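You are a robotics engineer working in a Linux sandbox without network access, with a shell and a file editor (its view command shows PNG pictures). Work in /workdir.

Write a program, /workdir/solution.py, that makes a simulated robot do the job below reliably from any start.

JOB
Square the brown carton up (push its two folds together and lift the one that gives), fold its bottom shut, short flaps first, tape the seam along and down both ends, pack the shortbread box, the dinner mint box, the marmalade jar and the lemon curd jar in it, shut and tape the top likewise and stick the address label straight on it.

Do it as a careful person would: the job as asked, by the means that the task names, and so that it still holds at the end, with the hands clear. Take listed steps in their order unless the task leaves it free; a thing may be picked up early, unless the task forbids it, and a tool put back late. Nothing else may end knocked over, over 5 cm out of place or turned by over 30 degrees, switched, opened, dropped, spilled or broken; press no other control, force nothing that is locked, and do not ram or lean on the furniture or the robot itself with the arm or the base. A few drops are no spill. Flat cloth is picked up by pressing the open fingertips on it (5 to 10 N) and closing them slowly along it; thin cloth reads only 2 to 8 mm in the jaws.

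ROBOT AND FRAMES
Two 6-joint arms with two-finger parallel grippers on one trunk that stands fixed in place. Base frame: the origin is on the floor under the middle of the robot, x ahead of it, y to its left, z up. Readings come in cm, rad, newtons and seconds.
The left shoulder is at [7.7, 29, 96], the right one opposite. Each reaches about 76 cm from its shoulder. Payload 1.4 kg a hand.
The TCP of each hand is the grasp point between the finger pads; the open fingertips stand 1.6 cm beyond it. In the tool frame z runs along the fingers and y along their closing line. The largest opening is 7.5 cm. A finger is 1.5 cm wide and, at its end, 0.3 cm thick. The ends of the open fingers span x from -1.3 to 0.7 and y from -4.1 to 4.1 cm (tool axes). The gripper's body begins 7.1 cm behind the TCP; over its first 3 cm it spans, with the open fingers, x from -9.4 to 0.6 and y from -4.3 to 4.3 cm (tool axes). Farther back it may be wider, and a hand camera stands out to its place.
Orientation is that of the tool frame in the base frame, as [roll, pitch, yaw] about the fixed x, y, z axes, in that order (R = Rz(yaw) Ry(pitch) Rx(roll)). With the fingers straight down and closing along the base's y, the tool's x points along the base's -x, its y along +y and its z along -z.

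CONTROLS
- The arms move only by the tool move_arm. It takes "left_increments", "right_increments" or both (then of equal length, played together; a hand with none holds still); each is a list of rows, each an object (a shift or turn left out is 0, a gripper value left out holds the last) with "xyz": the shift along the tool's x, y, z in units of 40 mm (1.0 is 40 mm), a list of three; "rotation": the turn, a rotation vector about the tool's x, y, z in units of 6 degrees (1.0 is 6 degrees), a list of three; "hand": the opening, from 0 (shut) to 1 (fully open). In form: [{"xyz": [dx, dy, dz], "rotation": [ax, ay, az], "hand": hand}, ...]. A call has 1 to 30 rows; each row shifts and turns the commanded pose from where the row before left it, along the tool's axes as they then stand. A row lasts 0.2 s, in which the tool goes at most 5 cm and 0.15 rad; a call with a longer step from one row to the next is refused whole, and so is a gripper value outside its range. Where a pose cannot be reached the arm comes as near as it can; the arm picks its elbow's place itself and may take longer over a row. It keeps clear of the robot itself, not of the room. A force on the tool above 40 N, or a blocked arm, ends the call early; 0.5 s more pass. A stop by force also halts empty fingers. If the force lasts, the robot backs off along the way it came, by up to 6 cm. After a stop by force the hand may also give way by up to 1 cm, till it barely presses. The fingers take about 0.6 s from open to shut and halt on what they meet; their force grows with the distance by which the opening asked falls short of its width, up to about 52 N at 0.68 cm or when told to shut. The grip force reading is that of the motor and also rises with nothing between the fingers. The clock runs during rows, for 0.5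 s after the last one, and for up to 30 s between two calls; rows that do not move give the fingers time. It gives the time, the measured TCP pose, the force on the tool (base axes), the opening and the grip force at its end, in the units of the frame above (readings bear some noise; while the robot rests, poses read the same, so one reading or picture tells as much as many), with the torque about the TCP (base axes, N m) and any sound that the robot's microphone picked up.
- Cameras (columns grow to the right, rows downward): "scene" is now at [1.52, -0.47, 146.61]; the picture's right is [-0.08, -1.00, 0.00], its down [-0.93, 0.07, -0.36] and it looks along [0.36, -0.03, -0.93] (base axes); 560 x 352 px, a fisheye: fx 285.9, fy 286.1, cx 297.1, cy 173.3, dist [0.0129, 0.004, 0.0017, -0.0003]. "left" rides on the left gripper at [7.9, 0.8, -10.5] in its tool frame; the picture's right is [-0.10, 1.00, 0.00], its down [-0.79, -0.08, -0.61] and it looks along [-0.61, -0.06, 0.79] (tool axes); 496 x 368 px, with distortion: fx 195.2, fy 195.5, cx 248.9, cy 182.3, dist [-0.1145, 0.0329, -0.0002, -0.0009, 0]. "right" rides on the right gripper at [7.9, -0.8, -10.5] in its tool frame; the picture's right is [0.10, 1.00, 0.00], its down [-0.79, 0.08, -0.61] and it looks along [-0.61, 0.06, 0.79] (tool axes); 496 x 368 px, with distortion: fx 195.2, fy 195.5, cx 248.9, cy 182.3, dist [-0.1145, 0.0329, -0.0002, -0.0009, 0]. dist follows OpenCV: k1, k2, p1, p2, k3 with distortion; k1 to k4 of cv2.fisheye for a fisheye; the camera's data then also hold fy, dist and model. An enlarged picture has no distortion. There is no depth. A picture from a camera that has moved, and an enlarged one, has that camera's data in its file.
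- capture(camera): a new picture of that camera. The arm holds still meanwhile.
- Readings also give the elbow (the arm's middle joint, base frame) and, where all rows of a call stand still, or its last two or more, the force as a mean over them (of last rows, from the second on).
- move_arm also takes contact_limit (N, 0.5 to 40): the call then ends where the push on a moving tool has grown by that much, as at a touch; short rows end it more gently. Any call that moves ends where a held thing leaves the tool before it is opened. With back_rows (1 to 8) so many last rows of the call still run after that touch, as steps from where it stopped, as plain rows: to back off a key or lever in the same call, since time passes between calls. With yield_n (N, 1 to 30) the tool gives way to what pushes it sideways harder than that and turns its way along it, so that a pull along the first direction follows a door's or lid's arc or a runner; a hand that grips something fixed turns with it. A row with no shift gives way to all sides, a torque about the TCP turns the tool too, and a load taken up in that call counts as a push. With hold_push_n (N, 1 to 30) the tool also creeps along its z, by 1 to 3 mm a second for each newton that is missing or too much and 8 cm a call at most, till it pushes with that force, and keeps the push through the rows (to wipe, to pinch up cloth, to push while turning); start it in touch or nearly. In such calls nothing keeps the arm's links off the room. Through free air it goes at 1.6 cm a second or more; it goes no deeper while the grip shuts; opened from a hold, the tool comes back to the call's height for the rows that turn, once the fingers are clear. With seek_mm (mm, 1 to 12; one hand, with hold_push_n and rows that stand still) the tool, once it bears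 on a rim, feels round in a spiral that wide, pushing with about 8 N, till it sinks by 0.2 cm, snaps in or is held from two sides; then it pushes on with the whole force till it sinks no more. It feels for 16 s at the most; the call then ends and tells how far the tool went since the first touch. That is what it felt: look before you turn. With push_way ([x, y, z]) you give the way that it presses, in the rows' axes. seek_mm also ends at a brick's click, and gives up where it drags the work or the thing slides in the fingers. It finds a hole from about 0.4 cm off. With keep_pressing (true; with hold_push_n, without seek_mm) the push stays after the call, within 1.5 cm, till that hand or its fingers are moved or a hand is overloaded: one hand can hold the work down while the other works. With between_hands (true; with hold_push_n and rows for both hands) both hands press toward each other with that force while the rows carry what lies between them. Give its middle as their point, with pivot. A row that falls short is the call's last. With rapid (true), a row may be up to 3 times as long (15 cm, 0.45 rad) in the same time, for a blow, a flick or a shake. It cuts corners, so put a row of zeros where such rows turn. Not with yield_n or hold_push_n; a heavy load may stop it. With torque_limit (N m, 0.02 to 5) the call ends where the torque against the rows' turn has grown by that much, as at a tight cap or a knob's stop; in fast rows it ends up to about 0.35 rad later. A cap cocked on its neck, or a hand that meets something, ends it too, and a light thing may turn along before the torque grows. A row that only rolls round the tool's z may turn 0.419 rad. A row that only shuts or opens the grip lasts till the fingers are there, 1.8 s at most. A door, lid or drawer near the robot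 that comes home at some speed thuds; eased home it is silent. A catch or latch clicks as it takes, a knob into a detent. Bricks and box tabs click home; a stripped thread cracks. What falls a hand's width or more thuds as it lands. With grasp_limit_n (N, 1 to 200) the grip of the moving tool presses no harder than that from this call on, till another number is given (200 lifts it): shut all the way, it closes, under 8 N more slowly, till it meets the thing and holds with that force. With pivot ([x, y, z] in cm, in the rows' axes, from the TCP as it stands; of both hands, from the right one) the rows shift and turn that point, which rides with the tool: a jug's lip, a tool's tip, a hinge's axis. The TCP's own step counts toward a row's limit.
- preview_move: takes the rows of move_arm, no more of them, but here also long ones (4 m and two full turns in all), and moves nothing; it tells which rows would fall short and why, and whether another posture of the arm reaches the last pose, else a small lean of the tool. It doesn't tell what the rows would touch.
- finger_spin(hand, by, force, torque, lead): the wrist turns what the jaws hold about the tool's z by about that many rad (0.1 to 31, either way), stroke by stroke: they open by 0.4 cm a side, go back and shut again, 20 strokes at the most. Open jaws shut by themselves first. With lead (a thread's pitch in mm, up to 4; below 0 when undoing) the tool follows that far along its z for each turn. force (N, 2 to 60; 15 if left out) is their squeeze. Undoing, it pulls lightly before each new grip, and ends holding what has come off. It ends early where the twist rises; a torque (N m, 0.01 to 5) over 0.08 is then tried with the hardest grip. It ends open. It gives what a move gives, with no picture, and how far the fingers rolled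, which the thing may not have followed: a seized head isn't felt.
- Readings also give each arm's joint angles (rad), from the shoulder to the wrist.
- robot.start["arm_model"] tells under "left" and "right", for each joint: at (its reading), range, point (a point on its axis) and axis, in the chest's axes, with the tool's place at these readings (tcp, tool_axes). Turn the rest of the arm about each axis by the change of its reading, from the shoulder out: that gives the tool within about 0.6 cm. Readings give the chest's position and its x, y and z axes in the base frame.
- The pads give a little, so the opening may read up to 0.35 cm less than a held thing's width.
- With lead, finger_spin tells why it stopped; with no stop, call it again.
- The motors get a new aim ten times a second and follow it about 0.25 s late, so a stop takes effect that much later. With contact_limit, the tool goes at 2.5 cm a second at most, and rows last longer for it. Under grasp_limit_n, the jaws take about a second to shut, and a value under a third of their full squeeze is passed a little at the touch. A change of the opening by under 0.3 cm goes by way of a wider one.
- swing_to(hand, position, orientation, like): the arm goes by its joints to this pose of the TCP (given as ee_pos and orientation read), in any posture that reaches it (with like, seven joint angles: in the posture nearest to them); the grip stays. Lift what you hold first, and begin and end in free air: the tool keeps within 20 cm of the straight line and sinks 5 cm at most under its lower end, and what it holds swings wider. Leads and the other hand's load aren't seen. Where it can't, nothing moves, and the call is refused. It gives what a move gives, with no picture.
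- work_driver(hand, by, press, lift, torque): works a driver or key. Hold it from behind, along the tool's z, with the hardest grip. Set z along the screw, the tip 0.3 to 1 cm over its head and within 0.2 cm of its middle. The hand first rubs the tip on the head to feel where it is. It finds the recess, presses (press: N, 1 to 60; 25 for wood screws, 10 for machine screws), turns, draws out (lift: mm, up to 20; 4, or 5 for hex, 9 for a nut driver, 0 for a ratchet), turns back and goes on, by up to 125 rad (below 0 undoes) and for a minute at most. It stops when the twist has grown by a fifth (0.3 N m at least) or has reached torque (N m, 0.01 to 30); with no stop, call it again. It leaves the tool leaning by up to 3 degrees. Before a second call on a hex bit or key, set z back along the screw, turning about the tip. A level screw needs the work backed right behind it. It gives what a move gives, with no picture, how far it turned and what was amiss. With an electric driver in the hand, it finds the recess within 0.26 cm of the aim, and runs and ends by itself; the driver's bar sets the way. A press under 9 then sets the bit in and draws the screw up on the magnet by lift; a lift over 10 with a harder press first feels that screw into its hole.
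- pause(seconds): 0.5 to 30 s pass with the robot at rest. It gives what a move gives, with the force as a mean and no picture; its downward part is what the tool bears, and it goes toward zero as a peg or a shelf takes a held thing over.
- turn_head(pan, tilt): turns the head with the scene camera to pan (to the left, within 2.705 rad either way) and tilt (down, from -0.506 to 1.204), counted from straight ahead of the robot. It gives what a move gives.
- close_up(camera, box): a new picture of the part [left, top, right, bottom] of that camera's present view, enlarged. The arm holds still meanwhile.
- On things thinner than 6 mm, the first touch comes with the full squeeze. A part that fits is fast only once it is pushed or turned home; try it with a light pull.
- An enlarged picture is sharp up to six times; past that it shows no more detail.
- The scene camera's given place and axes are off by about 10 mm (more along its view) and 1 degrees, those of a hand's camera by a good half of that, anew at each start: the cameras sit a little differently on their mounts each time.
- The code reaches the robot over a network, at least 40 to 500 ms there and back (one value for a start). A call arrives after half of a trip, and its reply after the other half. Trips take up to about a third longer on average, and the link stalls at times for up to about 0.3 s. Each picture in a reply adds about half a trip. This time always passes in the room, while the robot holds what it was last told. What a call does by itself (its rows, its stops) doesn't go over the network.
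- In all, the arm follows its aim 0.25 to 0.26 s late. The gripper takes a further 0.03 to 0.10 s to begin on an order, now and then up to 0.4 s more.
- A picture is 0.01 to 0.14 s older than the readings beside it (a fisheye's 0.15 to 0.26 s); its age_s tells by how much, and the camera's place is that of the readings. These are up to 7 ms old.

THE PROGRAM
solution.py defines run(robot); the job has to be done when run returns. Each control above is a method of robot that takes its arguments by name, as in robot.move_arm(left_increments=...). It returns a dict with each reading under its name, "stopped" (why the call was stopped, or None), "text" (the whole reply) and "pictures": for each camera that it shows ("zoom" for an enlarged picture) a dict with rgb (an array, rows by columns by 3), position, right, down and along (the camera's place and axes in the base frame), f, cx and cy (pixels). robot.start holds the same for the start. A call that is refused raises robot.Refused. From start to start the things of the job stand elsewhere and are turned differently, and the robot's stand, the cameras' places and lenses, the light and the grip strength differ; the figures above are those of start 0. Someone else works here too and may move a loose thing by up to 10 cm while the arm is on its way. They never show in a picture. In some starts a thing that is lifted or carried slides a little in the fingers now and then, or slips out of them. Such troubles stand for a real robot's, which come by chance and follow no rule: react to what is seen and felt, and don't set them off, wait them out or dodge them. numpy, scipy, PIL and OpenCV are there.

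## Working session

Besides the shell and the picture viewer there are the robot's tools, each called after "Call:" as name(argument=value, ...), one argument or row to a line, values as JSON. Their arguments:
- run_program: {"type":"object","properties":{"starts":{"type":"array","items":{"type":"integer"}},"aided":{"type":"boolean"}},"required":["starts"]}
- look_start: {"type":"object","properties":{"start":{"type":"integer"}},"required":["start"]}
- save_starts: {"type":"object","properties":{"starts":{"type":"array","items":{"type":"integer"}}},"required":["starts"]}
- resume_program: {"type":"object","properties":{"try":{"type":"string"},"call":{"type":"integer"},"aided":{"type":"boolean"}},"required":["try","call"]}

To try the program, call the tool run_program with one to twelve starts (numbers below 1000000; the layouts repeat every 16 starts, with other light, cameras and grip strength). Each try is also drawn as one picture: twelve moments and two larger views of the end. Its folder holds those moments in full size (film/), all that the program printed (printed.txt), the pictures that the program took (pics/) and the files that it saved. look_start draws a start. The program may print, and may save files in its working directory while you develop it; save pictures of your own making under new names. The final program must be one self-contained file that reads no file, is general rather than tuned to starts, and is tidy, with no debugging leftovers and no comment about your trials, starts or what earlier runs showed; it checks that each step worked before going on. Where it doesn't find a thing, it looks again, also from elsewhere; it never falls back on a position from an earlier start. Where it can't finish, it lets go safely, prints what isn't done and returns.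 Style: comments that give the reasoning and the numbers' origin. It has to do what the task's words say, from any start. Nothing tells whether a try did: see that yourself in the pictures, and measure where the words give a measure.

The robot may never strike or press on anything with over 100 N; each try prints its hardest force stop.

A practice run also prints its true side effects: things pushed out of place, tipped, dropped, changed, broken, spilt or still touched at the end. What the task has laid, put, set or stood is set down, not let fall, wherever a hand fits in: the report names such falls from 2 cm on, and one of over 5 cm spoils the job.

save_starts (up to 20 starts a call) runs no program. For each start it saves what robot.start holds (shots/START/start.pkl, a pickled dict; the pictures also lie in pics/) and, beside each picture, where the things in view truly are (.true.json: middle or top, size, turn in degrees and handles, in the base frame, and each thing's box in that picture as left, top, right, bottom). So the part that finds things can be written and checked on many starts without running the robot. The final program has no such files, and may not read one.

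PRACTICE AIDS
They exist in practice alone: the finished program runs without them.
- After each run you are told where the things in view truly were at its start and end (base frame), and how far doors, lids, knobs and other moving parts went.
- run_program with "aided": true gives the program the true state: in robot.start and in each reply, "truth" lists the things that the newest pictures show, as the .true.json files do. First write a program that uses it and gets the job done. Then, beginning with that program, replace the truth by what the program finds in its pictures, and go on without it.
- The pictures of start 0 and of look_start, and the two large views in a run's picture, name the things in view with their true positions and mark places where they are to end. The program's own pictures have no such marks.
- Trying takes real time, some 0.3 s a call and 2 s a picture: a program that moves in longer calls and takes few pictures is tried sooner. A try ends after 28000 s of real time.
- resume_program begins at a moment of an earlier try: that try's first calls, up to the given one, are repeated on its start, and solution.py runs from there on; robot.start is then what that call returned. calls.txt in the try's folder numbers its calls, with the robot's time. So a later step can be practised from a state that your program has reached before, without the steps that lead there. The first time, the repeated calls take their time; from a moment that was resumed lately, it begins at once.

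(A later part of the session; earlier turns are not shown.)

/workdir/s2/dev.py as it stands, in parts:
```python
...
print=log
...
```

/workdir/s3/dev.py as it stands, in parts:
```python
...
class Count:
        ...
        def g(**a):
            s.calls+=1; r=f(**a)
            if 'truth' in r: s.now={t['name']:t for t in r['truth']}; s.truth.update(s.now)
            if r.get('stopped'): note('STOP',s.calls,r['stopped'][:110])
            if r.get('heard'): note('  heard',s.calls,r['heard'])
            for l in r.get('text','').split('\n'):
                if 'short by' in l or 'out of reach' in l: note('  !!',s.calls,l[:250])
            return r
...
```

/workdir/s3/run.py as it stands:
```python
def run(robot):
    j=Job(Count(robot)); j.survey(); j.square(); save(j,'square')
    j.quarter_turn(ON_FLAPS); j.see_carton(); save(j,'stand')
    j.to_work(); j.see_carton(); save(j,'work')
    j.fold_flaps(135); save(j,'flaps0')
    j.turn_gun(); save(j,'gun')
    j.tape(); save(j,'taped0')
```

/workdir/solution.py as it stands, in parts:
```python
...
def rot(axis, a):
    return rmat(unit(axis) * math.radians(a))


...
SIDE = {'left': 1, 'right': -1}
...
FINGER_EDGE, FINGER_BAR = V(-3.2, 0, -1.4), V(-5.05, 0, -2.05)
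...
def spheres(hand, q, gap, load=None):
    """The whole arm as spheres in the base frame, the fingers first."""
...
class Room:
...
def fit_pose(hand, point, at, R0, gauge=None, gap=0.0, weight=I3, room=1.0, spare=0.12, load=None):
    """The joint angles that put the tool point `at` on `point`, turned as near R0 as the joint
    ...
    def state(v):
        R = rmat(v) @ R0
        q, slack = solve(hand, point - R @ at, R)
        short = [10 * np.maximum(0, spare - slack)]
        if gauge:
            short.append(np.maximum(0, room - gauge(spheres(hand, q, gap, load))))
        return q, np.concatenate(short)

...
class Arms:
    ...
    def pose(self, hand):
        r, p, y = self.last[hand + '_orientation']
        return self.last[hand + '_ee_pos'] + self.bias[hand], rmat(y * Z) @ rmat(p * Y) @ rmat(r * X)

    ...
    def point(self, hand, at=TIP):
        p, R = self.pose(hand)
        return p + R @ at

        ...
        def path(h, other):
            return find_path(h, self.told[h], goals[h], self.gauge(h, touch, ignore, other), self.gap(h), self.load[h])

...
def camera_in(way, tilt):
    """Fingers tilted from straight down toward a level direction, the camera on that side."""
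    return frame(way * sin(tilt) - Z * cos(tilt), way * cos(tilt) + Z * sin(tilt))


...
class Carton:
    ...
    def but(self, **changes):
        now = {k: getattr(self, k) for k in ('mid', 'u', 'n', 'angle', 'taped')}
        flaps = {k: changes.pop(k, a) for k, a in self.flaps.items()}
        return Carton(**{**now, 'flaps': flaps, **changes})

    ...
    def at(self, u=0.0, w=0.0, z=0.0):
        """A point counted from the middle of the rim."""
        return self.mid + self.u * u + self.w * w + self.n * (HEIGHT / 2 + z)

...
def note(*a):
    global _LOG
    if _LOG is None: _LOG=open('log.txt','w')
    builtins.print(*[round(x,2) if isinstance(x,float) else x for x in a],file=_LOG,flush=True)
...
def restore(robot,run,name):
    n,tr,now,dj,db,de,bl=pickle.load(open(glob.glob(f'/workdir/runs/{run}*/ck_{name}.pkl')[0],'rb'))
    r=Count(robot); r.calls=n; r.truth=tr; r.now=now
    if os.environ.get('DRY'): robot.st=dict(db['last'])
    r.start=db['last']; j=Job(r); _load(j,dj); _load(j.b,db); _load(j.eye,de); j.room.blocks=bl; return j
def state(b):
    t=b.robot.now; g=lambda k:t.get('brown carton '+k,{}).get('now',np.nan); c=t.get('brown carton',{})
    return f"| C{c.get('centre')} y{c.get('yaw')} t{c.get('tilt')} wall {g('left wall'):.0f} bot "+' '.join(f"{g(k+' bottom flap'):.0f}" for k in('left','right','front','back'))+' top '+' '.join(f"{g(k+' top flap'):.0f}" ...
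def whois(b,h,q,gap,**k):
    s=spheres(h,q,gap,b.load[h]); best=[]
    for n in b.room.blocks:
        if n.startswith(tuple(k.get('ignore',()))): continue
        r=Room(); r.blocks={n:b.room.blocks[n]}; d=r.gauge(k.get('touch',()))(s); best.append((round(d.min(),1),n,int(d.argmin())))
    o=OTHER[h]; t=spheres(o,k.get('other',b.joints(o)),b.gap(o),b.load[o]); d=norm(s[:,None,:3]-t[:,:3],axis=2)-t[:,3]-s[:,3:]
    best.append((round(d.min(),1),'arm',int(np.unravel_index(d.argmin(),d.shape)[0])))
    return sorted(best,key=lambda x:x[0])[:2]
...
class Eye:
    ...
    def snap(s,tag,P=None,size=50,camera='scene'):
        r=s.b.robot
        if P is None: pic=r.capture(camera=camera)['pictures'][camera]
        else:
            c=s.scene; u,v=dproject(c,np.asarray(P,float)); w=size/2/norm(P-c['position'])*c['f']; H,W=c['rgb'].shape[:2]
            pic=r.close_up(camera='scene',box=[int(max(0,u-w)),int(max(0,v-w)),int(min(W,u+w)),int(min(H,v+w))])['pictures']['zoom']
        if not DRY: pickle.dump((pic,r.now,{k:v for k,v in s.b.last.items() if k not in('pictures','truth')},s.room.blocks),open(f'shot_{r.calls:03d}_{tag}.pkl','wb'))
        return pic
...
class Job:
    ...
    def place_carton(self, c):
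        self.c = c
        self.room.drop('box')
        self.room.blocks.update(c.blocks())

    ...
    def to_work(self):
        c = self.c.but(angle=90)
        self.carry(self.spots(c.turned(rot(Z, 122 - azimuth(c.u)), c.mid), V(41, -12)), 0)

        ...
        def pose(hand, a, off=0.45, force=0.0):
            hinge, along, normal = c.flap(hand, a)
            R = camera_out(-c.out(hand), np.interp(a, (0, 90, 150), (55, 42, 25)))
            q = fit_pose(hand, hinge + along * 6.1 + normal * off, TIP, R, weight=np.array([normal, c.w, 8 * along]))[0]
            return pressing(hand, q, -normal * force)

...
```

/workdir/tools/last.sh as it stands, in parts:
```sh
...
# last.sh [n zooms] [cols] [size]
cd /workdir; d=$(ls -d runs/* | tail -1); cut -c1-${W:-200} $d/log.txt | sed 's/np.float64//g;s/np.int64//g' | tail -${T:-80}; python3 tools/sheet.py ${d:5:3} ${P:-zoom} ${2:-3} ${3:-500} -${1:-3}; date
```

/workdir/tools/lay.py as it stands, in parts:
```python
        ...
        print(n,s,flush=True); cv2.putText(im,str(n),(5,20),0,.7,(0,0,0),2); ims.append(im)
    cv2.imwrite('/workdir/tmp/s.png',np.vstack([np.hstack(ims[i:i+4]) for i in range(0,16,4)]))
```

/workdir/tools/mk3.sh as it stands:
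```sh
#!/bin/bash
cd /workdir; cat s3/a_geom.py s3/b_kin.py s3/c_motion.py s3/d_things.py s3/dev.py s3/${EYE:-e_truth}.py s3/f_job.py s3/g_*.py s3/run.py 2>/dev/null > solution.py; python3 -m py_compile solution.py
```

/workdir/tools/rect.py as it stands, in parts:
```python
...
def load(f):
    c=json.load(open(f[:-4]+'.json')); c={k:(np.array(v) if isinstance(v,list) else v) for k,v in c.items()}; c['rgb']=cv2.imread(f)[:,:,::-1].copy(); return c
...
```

```bash
cd /workdir; F='s/np.float64//g;s/array//g;s/ top .*//;s/  */ /g'; cat runs/046_start0/log.txt | sed "$F" | cut -c1-170; echo; cat runs/046_start6/log.txt | sed "$F" | cut -c1-170
```

```text
beside 0.43 1 [([ 0. , -4.4, -9. ]), ([ 0.6, 3.4, -9.4])]
 feel 1 [-0.0, -0.01]
 feel 2 [-0.1, -0.1]
 feel 3 [0.02, -0.13]
 feel 4 [0.37, 0.01]
 feel 5 [0.73, 0.18]
 feel 6 [0.55]
 1.3 [([-0., 13., -0.]), ([ -2., -24., -5.])]
 0.9 [([ 0., 10., 1.]), ([ 1., -18., 3.])]
 0.5 [([0., 6., 1.]), ([ 1., -9., 2.])]
 0.0 [([0., 2., 1.]), ([ 1., -5., -0.])]
 -0.4 [([ 0., -2., 1.]), ([ 1., -1., 0.])]
 -0.8 [([ 0., -5., 0.]), ([ 1., 2., -1.])]
 -1.2 [([ 0., -5., -1.]), ([ 2., 2., -1.])]
squeeze {'left': ([ 0. , 0. , -0.3]), 'right': ([0. , 0. , 0.3])} -0.78
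(2, 28) [ 0. -1.5 0.3] [ -0. -40. 0.8] | C[47.5, 1.0, 74.2] y-90.0 t0 wall 3 bot 0 0 0 nan
(38, 5) [ 0.3 -3.5 0.1] [ -0.3 -40.9 9.5] | C[47.6, -1.9, 74.2] y-91.0 t0 wall 34 bot 0 0 0 nan
apart 39.33
(118, 2.5) [ 0.1 -12.5 1. ] [ -0.2 -29. 12.6] | C[47.2, -15.7, 74.3] y-93.0 t1 wall 134 bot 0 0 nan 0
(142, 3) [ 0. 3.5 12.8] [ 0.6 -26.7 11.7] | C[47.8, -13.2, 74.2] y-91.0 t0 wall 135 bot 0 0 0 0
(75, 0) [ 0. 3.5 12.8] [ -0. -39.7 15. ] | C[47.8, -13.2, 74.2] y-91.0 t0 wall 92 bot -0 0 nan 0
 see [ 47.8 -13. 82.9] 88.8 91 off [ 0.3 -2.1 -1.2 0.1] res 0.04 4 [0, 0, 0, 0]
== ckpt square call 32 t 38.5
carry [40. -9. 87.6] 88 [0.23, 0.15]
clamped [([-0.3, 11.8, 0.8]), ([ -0.5, -12.3, 0.2])] | C[48.5, -12.9, 74.2] y-91.0 t0 wall 87 bot -0 0 nan 0
carried [([ 0.5, 12.1, 0.6]), ([ -0.5, -12.3, 0.9])] | C[31.9, -8.5, 87.6] y-93.0 t90 wall 89 bot -0 0 0 0
 see [40.4 -9.1 87.6] 87.0 89 off [ 0.4 -0. -1. 0. ] res 0.05 4 [0, 0, 0, 0]
== ckpt stand call 39 t 58.5
carry [ 44. -12. 87.6] 122 [0.25, 0.23]
clamped [([ 0.3, 11.9, 0.8]), ([ -0.7, -12.4, 0.5])] | C[32.2, -8.6, 87.6] y-91.0 t90 wall 87 bot -0 0 0 0
carried [([-5.8, 9.7, 1.5]), ([ 6.8, -11.2, -0. ])] | C[37.9, -16.8, 87.6] y-60.0 t90 wall 89 bot -0 0 0 nan
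 see [ 45.3 -12.3 87.6] 120.6 88 off [ 0.8 0.4 -1.4 0. ] res 0.02 4 [0, 0, 0, 0]
== ckpt work call 44 t 68.0
short 135 | C[37.6, -16.8, 87.6] y-60.0 t90 wall 88 bot 155 142 -1 -1
 see [ 45.3 -12.8 87.6] 119.6 88 off [ 0. -0.5 -1. -0. ] res 0.02 3 [87, 79, -1, -1]
bar | C[37.6, -16.8, 87.6] y-60.0 t90 wall 88 bot 92 95 -1 -1
far 40 | C[37.3, -17.0, 87.6] y-60.0 t90 wall 88 bot 92 95 -1 16
far 90 | C[38.7, -15.9, 87.7] y-61.0 t90 wall 88 bot 92 90 -1 90
 see [ 46.3 -12.1 87.6] 118.8 88 off [ 1. 0.7 -0.9 0. ] res 0.03 4 [87, 89, 47, -1]
near 40 | C[38.8, -15.9, 87.6] y-62.0 t90 wall 89 bot 88 88 41 47
near 90 | C[38.4, -16.1, 87.6] y-62.0 t90 wall 89 bot 90 90 88 47
 see [ 46.2 -12.1 87.6] 118.0 88 off [-0.2 -0. -0.8 0. ] res 0.02 2 [88, 88, 47, 45]
== ckpt flaps0 call 70 t 128.0
gun gap 2.18
stand 6.61 [ 58.2 -33.9 76.9] 42.0
 gun off by [ 0.7 -1.2 -0. ] [ 1. 0. -4.]
== ckpt gun call 81 t 145.3
gun gap 2.2
 gun off by [-0.3 1.1 0.5] [ 4. 0. -1.]
shut [0. 0.3 1. ] | C[38.6, -15.8, 87.6] y-62.0 t90 wall 88 bot 90 90 90 89
 see [ 46.4 -12. 87.6] 117.7 88 off [ 0.2 0.2 -0.3 -0. ] res 0.04 3 [90, 90, 89, 90]
== ckpt hold0 call 91 t 172.7
roll (-16.5, -5, 110) read [-16.4 -0.1 -5.3] true [-16.3 -0.2 -5.4] rot [-0. -0. 1.] C[38.6, -15.8, 87.6] y-62.0 t90 wall 88 bot 90 90 90 89
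 gun off by [-0.2 0.1 -0.1] [ 0. -0. 1.]
roll (-15, -5, 110) read [-15.1 -0. -5.2] true [-15.2 0.1 -5.2] rot [ 0. -0. -1.] C[38.6, -15.8, 87.6] y-62.0 t90 wall 88 bot 90 90 90 89
 gun off by [ 0.2 -0.1 -0. ] [-0. 0. -1.]
roll (-13.6, -5, 110) read [-13.6 -0.2 -4.9] true [-13.6 -0.2 -4.9] rot [0. 0. 0.] C[38.6, -15.8, 87.6] y-62.0 t90 wall 88 bot 90 90 90 90
 heard 100 rip, rip
roll (-13.6, -1.2, 103) read [-13.2 0.1 -1.2] true [-13.7 0.2 -1.4] rot [ 0. -1. -0.] C[38.6, -15.8, 87.7] y-62.0 t90 wall 88 bot 90 90 90 90
roll (-11.3, 2.25, 78) read [-11.5 0.1 2.3] true [-11.3 0.2 1.8] rot [ 0. -1. -1.] C[38.6, -15.8, 87.6] y-62.0 t90 wall 88 bot 90 90 90 90
 gun off by [ 0. 0.3 -0.5] [-1. -0. -1.]
roll (-11.1, 1.65, 78) read [-11.3 0. 1.5] true [-10.9 0.1 1.6] rot [-0. 1. 1.] C[38.6, -15.8, 87.6] y-62.0 t90 wall 88 bot 90 90 90 90
 heard 107 rip, rip
roll (-3, 1.65, 80) read [-2.9 -0.2 1.4] true [-3.2 -0.2 1.5] rot [-0. -0. 1.] C[38.6, -15.8, 87.6] y-62.0 t90 wall 88 bot 90 90 90 90
 gun off by [ 0.2 -0.2 0.1] [-0. -0. 1.]
far side 1.37 9
 heard 113 rip
roll (3, 1.65, 78) read [ 3.3 -0. 1.5] true [3.3 0. 1.5] rot [ 0. -0. 0.] C[38.4, -15.9, 87.6] y-62.0 t90 wall 88 bot 90 90 90 90
 gun off by [ 0. 0. -0.1] [-0. 0. 0.]
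 heard 116 rip, rip
roll (10.8, 1.65, 66) read [ 9.9 -0.4 1.7] true [ 9.8 -0.1 1.5] rot [-0. -1. -0.] C[38.4, -15.9, 87.6] y-62.0 t90 wall 88 bot 90 90 90 90
 gun off by [ 0.3 0. -0.2] [-1. -1. -0.]
== ckpt far0 call 118 t 202.8
 !! 119 right hand out of reach, approached as far as the arm can: row 15 (row 15: the arm would meet the other arm; short by 0.7 cm and 0.017 rad)

beside 0.41 0 [([ 0.9, -3.6, -9.3]), ([ 0.4, 3.6, -9.3])]
 feel 1 [0.03, -0.02]
 feel 2 [-0.02, 0.03]
 feel 3 [0.07, -0.01]
 feel 4 [0.11, 0.18]
 feel 5 [0.49, 0.55]
 feel 6 [0.86]
 1.3 [([ 1., 12., -0.]), ([ -0., -14., -3.])]
 0.9 [([0., 9., 1.]), ([ 1., -11., 2.])]
 0.5 [([ 1., 6., -1.]), ([ 2., -4., 2.])]
 0.0 [([0., 2., 1.]), ([ 1., -3., 1.])]
 -0.4 [([ 0., -2., -0.]), ([ 0., 1., -1.])]
 -0.8 [([ 0., -4., -1.]), ([ 1., 3., -1.])]
 -1.2 [([-0., -4., -1.]), ([ 2., 3., -1.])]
squeeze {'left': ([0., 0., 0.]), 'right': ([ 0. , 0. , -0.1])} -0.73
(2, 28) [-0. -1.1 0.3] [ -0. -40.3 0.6] | C[42.4, 0.0, 74.3] y-90.0 t0 wall 2 bot 0 nan 0 0
(38, 5) [-0.1 -3.5 0.1] [ -0.1 -40.9 9.8] | C[42.3, -3.0, 74.3] y-90.0 t0 wall 35 bot 0 -0 0 0
apart 39.38
(118, 2.5) [ -0.2 -12.4 0.6] [ -0.1 -28.8 12.4] | C[42.3, -16.2, 74.3] y-92.0 t1 wall 135 bot 0 -0 1 0
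(142, 3) [-0.3 3.2 12.5] [ 0.6 -26.3 11.3] | C[42.7, -13.1, 74.2] y-92.0 t0 wall 135 bot 0 -0 1 0
(75, 0) [-0.2 3.2 12.5] [ 0.1 -39.8 15. ] | C[42.7, -13.1, 74.2] y-92.0 t0 wall 92 bot 0 -0 nan 0
 see [ 42.7 -12.9 82.9] 87.6 91 off [ 0.2 -1.1 -2.4 0.1] res 0.04 4 [0, 0, 0, 0]
== ckpt square call 32 t 40.8
carry [36. -9. 87.6] 88 [0.24, 0.2]
clamped [([ 0.7, 12.2, 1. ]), ([ -0.7, -12.6, 0.2])] | C[43.4, -13.1, 74.2] y-94.0 t0 wall 92 bot 0 -0 nan 0
carried [([ 0.7, 12.4, 0.8]), ([ -0.9, -12.4, 0.6])] | C[26.1, -8.7, 87.6] y-98.0 t90 wall 98 bot 0 -0 1 0
 see [34.9 -8.8 87.6] 82.3 98 off [-1. 0.2 -5.7 -0. ] res 0.03 4 [0, 0, 0, 0]
== ckpt stand call 39 t 61.8
carry [ 40. -12. 87.6] 122 [0.25, 0.24]
clamped [([ 1.8, 12. , 0.9]), ([ -1.3, -12.7, 0.5])] | C[27.0, -7.7, 87.6] y-96.0 t90 wall 88 bot 0 -0 1 0
carried [([-4.3, 8.9, 3.5]), ([ 4.3, -8.6, 0.3])] | C[27.3, -19.4, 88.8] y-97.0 t95 wall 128 bot 0 -0 nan 0
 see [ 34. -16.1 87.6] 87.7 102 off [ -6. -4.2 -34.3 -0. ] res 0.1 4 [0, 1, 0, 0]
== ckpt work call 44 t 71.6
short 135 | C[25.3, -16.8, 87.6] y-93.0 t90 wall 92 bot 149 136 -2 -1
 see [ 34. -16.9 87.6] 87.1 92 off [-0. -0.9 -0.6 -0. ] res 0.03 4 [84, 76, -1, -2]
bar | C[25.3, -16.8, 87.6] y-93.0 t90 wall 92 bot 92 92 -2 -1
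far 40 | C[25.3, -16.8, 87.6] y-93.0 t90 wall 92 bot 92 92 -2 10
far 90 | C[24.2, -16.7, 87.6] y-93.0 t90 wall 92 bot 88 76 -1 18
 see [ 32.5 -17.5 87.5] 88.6 89 off [-1.5 -0.6 1.5 -0.1] res 0.25 4 [84, 76, 6, -1]
near 40 | C[27.0, -17.2, 87.3] y-90.0 t90 wall 89 bot 84 76 14 5
near 90 | C[32.8, -16.2, 87.3] y-86.0 t90 wall 89 bot 84 76 15 5
 see [ 39. -16. 87.6] 94.8 89 off [6.5 1.6 6.2 0.1] res 0.05 3 [88, 76, 5, 1]
== ckpt flaps0 call 69 t 132.4
gun gap 2.17
stand 6.77 [ 54.1 -38.9 76.9] 30.0
 gun off by [-0.2 0.6 -0.4] [0. 1. 2.]
== ckpt gun call 80 t 150.0
gun gap 2.2
STOP 86 stopped in row 11 (right hand): the held thing left the tool; the commanded pose is now the measured one
```

```bash
cd /workdir; grep -h "^far \|^near \|^bar" runs/046_start[06]/log.txt | sed 's/|.*wall//;s/top.*\[/[/'; python3 - <<'E'
import pickle,glob,numpy as np,cv2
fs=sorted(glob.glob('runs/046_start6/shot_*.pkl')); print([f[-14:-4] for f in fs])
fs=[f for f in fs if 38<int(f.split('shot_')[1][:3])<66][:8]+[f for f in sorted(glob.glob('runs/046_start0/shot_*.pkl')) if 'long' in f or 'bar' in f][:4]
ims=[]
for f in fs:
    im=cv2.resize(np.asarray(pickle.load(open(f,'rb'))[0]['rgb']),(390,390)); cv2.putText(im,f[9:],(3,14),0,.45,(255,255,0),1); ims.append(im)
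while len(ims)%4: ims.append(ims[0]*0)
cv2.imwrite('tmp/s.png',np.vstack([np.hstack(ims[i:i+4]) for i in range(0,len(ims),4)])[:,:,::-1])
E
cat > tools/shots.py <<'E'
# shots.py run(e.g. 046_start6) first last [cols] [size] [tag]
import pickle,glob,numpy as np,cv2,sys
a=sys.argv; cols=int(a[4]) if len(a)>4 else 4; S=int(a[5]) if len(a)>5 else 390
fs=[f for r in a[1].split(',') for f in sorted(glob.glob(f'/workdir/runs/{r}*/shot_*.pkl')) if int(a[2])<=int(f.split('shot_')[1][:3])<=int(a[3]) and (len(a)<7 or any(t in f.split('shot_')[1] for t in a[6].split(',')))][-16:]
ims=[]
for f in fs:
    im=np.asarray(pickle.load(open(f,'rb'))[0]['rgb']); k=S/max(im.shape[:2]); im=cv2.resize(im,None,fx=k,fy=k,interpolation=cv2.INTER_AREA); im=np.pad(im,((0,S-im.shape[0]),(0,S-im.shape[1]),(0,0)))
    cv2.putText(im,f.split('runs/')[1][4:-4].replace('/shot',''),(3,14),0,.45,(255,255,0),1); ims.append(im)
while len(ims)%cols: ims.append(ims[0]*0)
cv2.imwrite('/workdir/tmp/s.png',np.vstack([np.hstack(ims[i:i+cols]) for i in range(0,len(ims),cols)])[:,:,::-1]); print(len(fs))
E
cat > tools/log.sh <<'E'
#!/bin/bash
# log.sh run [tail]
for d in /workdir/runs/$1*; do echo "## $(basename $d)"; cat $d/log.txt | grep -v "^   feel\|^   -\?[0-9]" | grep -v "${X:-zzzz}" | sed 's/np.float64//g;s/array//g;s/ top [-0-9nan ]*$//;s/| C\[[^]]*\] y[-0-9.None]* t[0-9None]*/|/;s/  */ /g;s/\[ /[/g;s/\. / /g' | cut -c1-${W:-150} | tail -${2:-60}; done; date
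E
chmod +x tools/log.sh
```

```text
bar  88 bot 92 95 -1 -1 [ 0.1 -0.4 -0. ]
far 40  88 bot 92 95 -1 16 [0.2 7.9 8.7]
far 90  88 bot 92 90 -1 90 [-3.7  6.1  1.2]
near 40  89 bot 88 88 41 47 [ 0.7 -7.3  6.7]
near 90  89 bot 90 90 88 47 [ 3.2 -6.1  1.3]
far side 1.37 9
bar  92 bot 92 92 -2 -1 [-0.  -0.4 -0.3]
far 40  92 bot 92 92 -2 10 [4.3 8.2 8.5]
far 90  92 bot 88 76 -1 18 [3.2 7.4 7.6]
near 40  89 bot 84 76 14 5 [-3.2 -6.9  7.9]
near 90  89 bot 84 76 15 5 [ 3.2 -5.9  7.1]
['ot_003_all', 'hot_020_sq', 'hot_022_sq', 'hot_024_sq', 'hot_028_sq', 'hot_030_sq', '032_carton', '039_carton', '044_carton', '_047_short', '049_carton', 'ot_053_bar', 't_055_long', 't_058_long', '061_carton', 't_064_long', 't_066_long', '069_carton', '0_gunlying', 'ot_076_gun', '1_gunlying']
```

View /workdir/tmp/s.png

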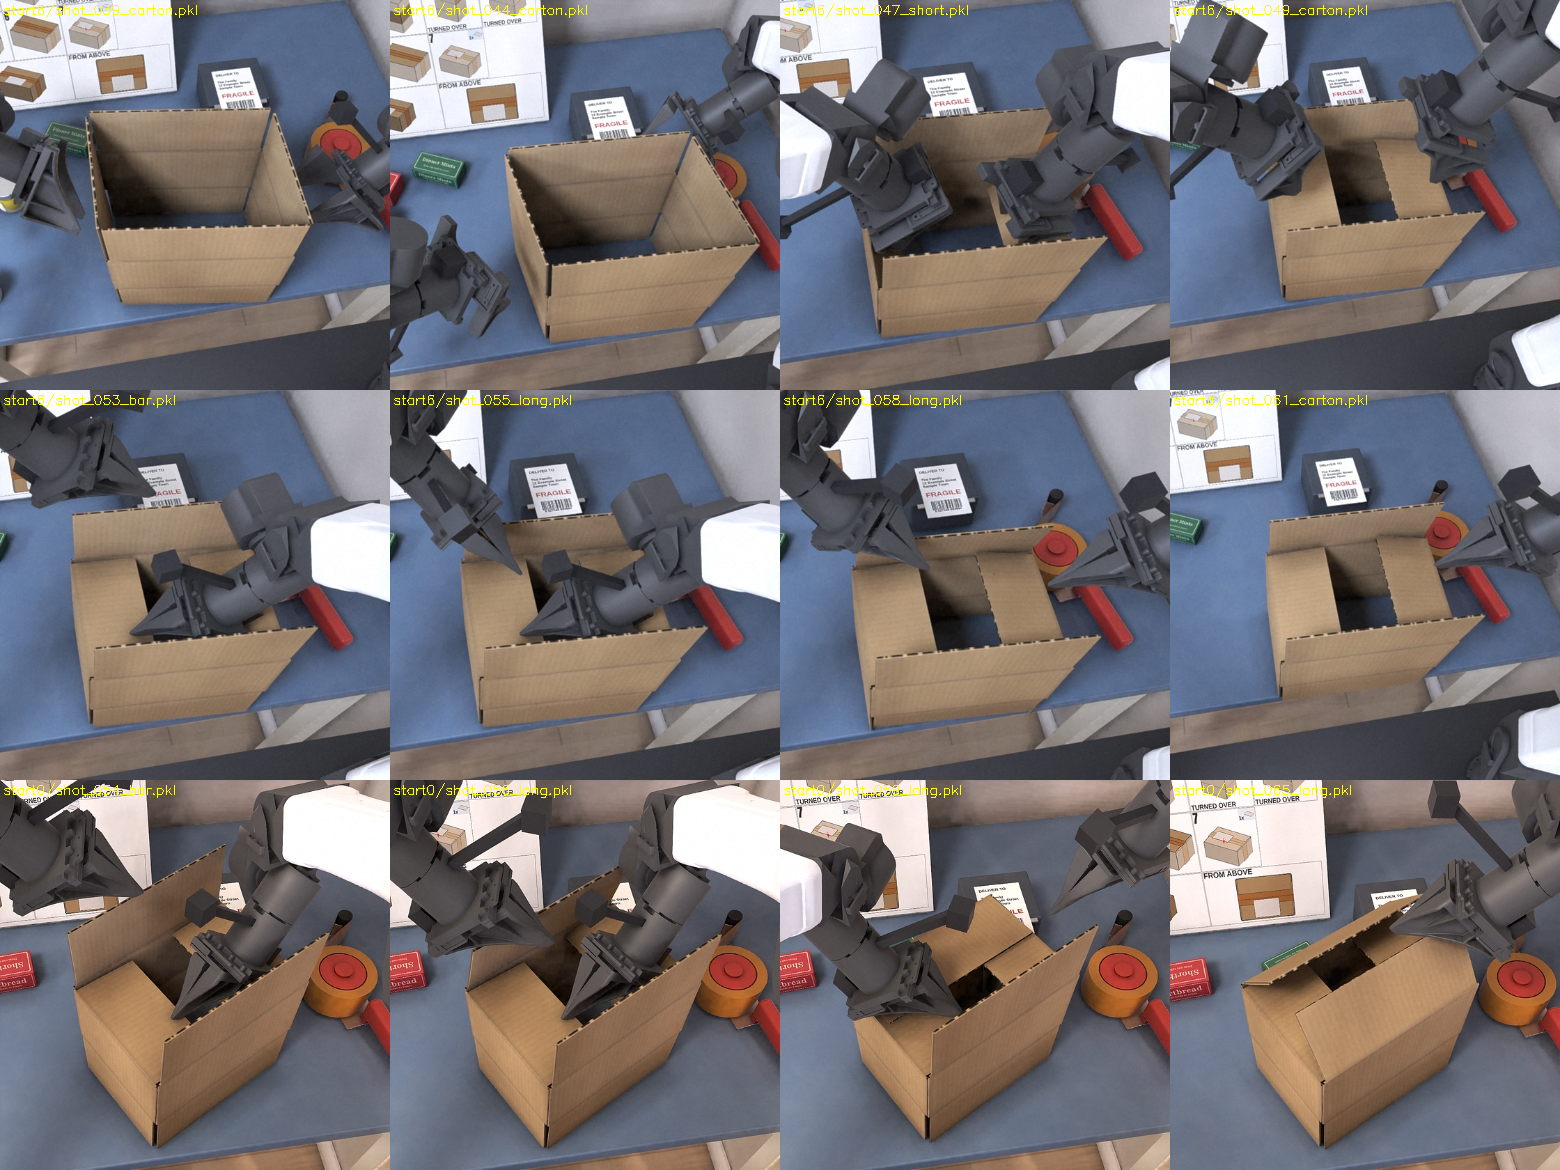

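```bash
cd /workdir; cp s3/run.py s3/run_main.txt; cat > s3/run.py <<'E'
def run(robot):
    j=restore(robot,'046_start6','stand'); b=j.b
    real=b.move
    def slow(ways,gaps=None,**k):
        if k.get('speed')==9 and len(ways)==2:
            for i in range(len(ways['left'])):
                real({h:[w[i]] for h,w in ways.items()},**k); j.eye.snap('turn',j.c.mid,56)
                note(i,[b.point(h) for h in SIDE],[b.pose(h)[1][:,1:].T*10 for h in SIDE],state(b))
        else: real(ways,gaps,**k)
    b.move=slow
    j.to_work()
E
tools/mk3.sh; python3 tools/dry3.py 6; cat tmp/log.txt | tr -d '\n' | sed 's/array//g;s/  */ /g;s/|[^|]*top[-0-9nan ]*/\n/g' | cut -c1-260; cat > tmp/t.py <<'E'
import os,sys,pickle; os.environ['DRY']='1'; os.chdir('/workdir/tmp'); sys.path.insert(0,'/workdir')
from solution import *
class R: start=pickle.load(open('/workdir/shots/0/start.pkl','rb')); Refused=Exception
j=restore(R(),'046_start0','work'); c=j.c; b=j.b
for dw in (-3,-4):
  for yaw in (0,10,20):
    way=rot(Z,-yaw)@c.u
    bar=fit_pose('right',c.at(0,dw,0),FINGER_BAR,camera_in(way,40),weight=np.array([8*c.w,3*c.u,3*Z]))[0]
    out=[]
    for a in (0,10,20,40):
        j.place_carton(c.but(left=90,right=90,far=a)); out.append(whois(b,'right',bar,0,ignore=['box flap left','box flap right','box wall','box flap near'])[0])
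    print(dw,yaw,out,whois(b,'right',bar,0,ignore=['box flap left','box flap right','box wall','box flap far'])[0], ((spheres('right',bar,0)[-15:-11,:3]-c.at())@np.column_stack([c.u,c.w,Z])).round(1).tolist())
E
python3 tmp/t.py | sed 's/np.float64//g'
```

```text
carry [ 40. -12. 87.6] 122 [0.25, 0.24]
-3 0 [(2.0, 'box flap far', 60), (0.9, 'box flap far', 60), (0.3, 'box flap far', 60), (1.1, 'box flap far', 60)] (1.1, 'box flap near', 44) [[-9.5, -1.2, 18.7], [-9.1, -2.4, 13.9], [-10.2, 0.8, 13.0], [-11.1, 3.5, 12.2]]
-3 10 [(3.9, 'box flap far', 60), (2.7, 'box flap far', 60), (2.0, 'box flap far', 60), (1.9, 'box flap far', 47)] (0.0, 'box flap near', 32) [[-9.1, -3.6, 18.9], [-8.8, -4.2, 14.0], [-10.0, -1.0, 13.5], [-11.0, 1.8, 13.1]]
-3 20 [(5.9, 'box flap far', 60), (4.7, 'box flap far', 60), (3.9, 'box flap far', 60), (2.1, 'box flap far', 47)] (-0.9, 'box flap near', 32) [[-8.3, -6.1, 19.0], [-8.3, -6.0, 14.0], [-9.5, -2.8, 14.0], [-10.5, 0.1, 14.0]]
-4 0 [(2.8, 'box flap far', 60), (1.6, 'box flap far', 60), (0.9, 'box flap far', 60), (1.1, 'box flap far', 60)] (0.1, 'box flap near', 44) [[-9.5, -2.1, 18.7], [-9.1, -3.4, 13.9], [-10.2, -0.2, 13.0], [-11.2, 2.5, 12.2]]
-4 10 [(4.7, 'box flap far', 60), (3.5, 'box flap far', 60), (2.6, 'box flap far', 60), (2.4, 'box flap far', 60)] (-1.0, 'box flap near', 32) [[-9.1, -4.5, 18.9], [-8.9, -5.2, 14.0], [-10.0, -2.0, 13.5], [-11.0, 0.8, 13.0]]
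-4 20 [(6.7, 'box flap far', 60), (5.5, 'box flap far', 60), (4.6, 'box flap far', 60), (3.1, 'box flap far', 47)] (-1.3, 'box flap near', 36) [[-8.3, -7.0, 19.0], [-8.3, -7.0, 14.0], [-9.5, -3.7, 14.0], [-10.6, -0.9, 14.0]]Traceback (most recent call last):
  File "/workdir/tools/dry3.py", line 33, in <module>
    S.run(f); print('dry ok',round(f.t),'s',f.calls,'calls')
    ~~~~~^^^
  File "/workdir/solution.py", line 1145, in run
    j.to_work()
    ~~~~~~~~~^^
  File "/workdir/solution.py", line 870, in to_work
    self.carry(self.spots(c.turned(rot(Z, 122 - azimuth(c.u)), c.mid), V(41, -12)), 0)
    ~~~~~~~~~~^^^^^^^^^^^^^^^^^^^^^^^^^^^^^^^^^^^^^^^^^^^^^^^^^^^^^^^^^^^^^^^^^^^^^^^^
  File "/workdir/solution.py", line 836, in carry
    b.travel({h: offset(h, q[h][0], SIDE[h] * keys[0].u * wide) for h in SIDE}, 7.5)
    ~~~~~~~~^^^^^^^^^^^^^^^^^^^^^^^^^^^^^^^^^^^^^^^^^^^^^^^^^^^^^^^^^^^^^^^^^^^^^^^^
  File "/workdir/solution.py", line 386, in travel
    return go(ways)
  File "/workdir/solution.py", line 381, in go
    self.move(ways, gaps, speed, rest=0 if gap is None else 1 + 2 * (gap > gaps[0] + 0.5))
    ~~~~~~~~~^^^^^^^^^^^^^^^^^^^^^^^^^^^^^^^^^^^^^^^^^^^^^^^^^^^^^^^^^^^^^^^^^^^^^^^^^^^^^
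TypeError: run.<locals>.slow() takes from 1 to 2 positional arguments but 3 were given
```

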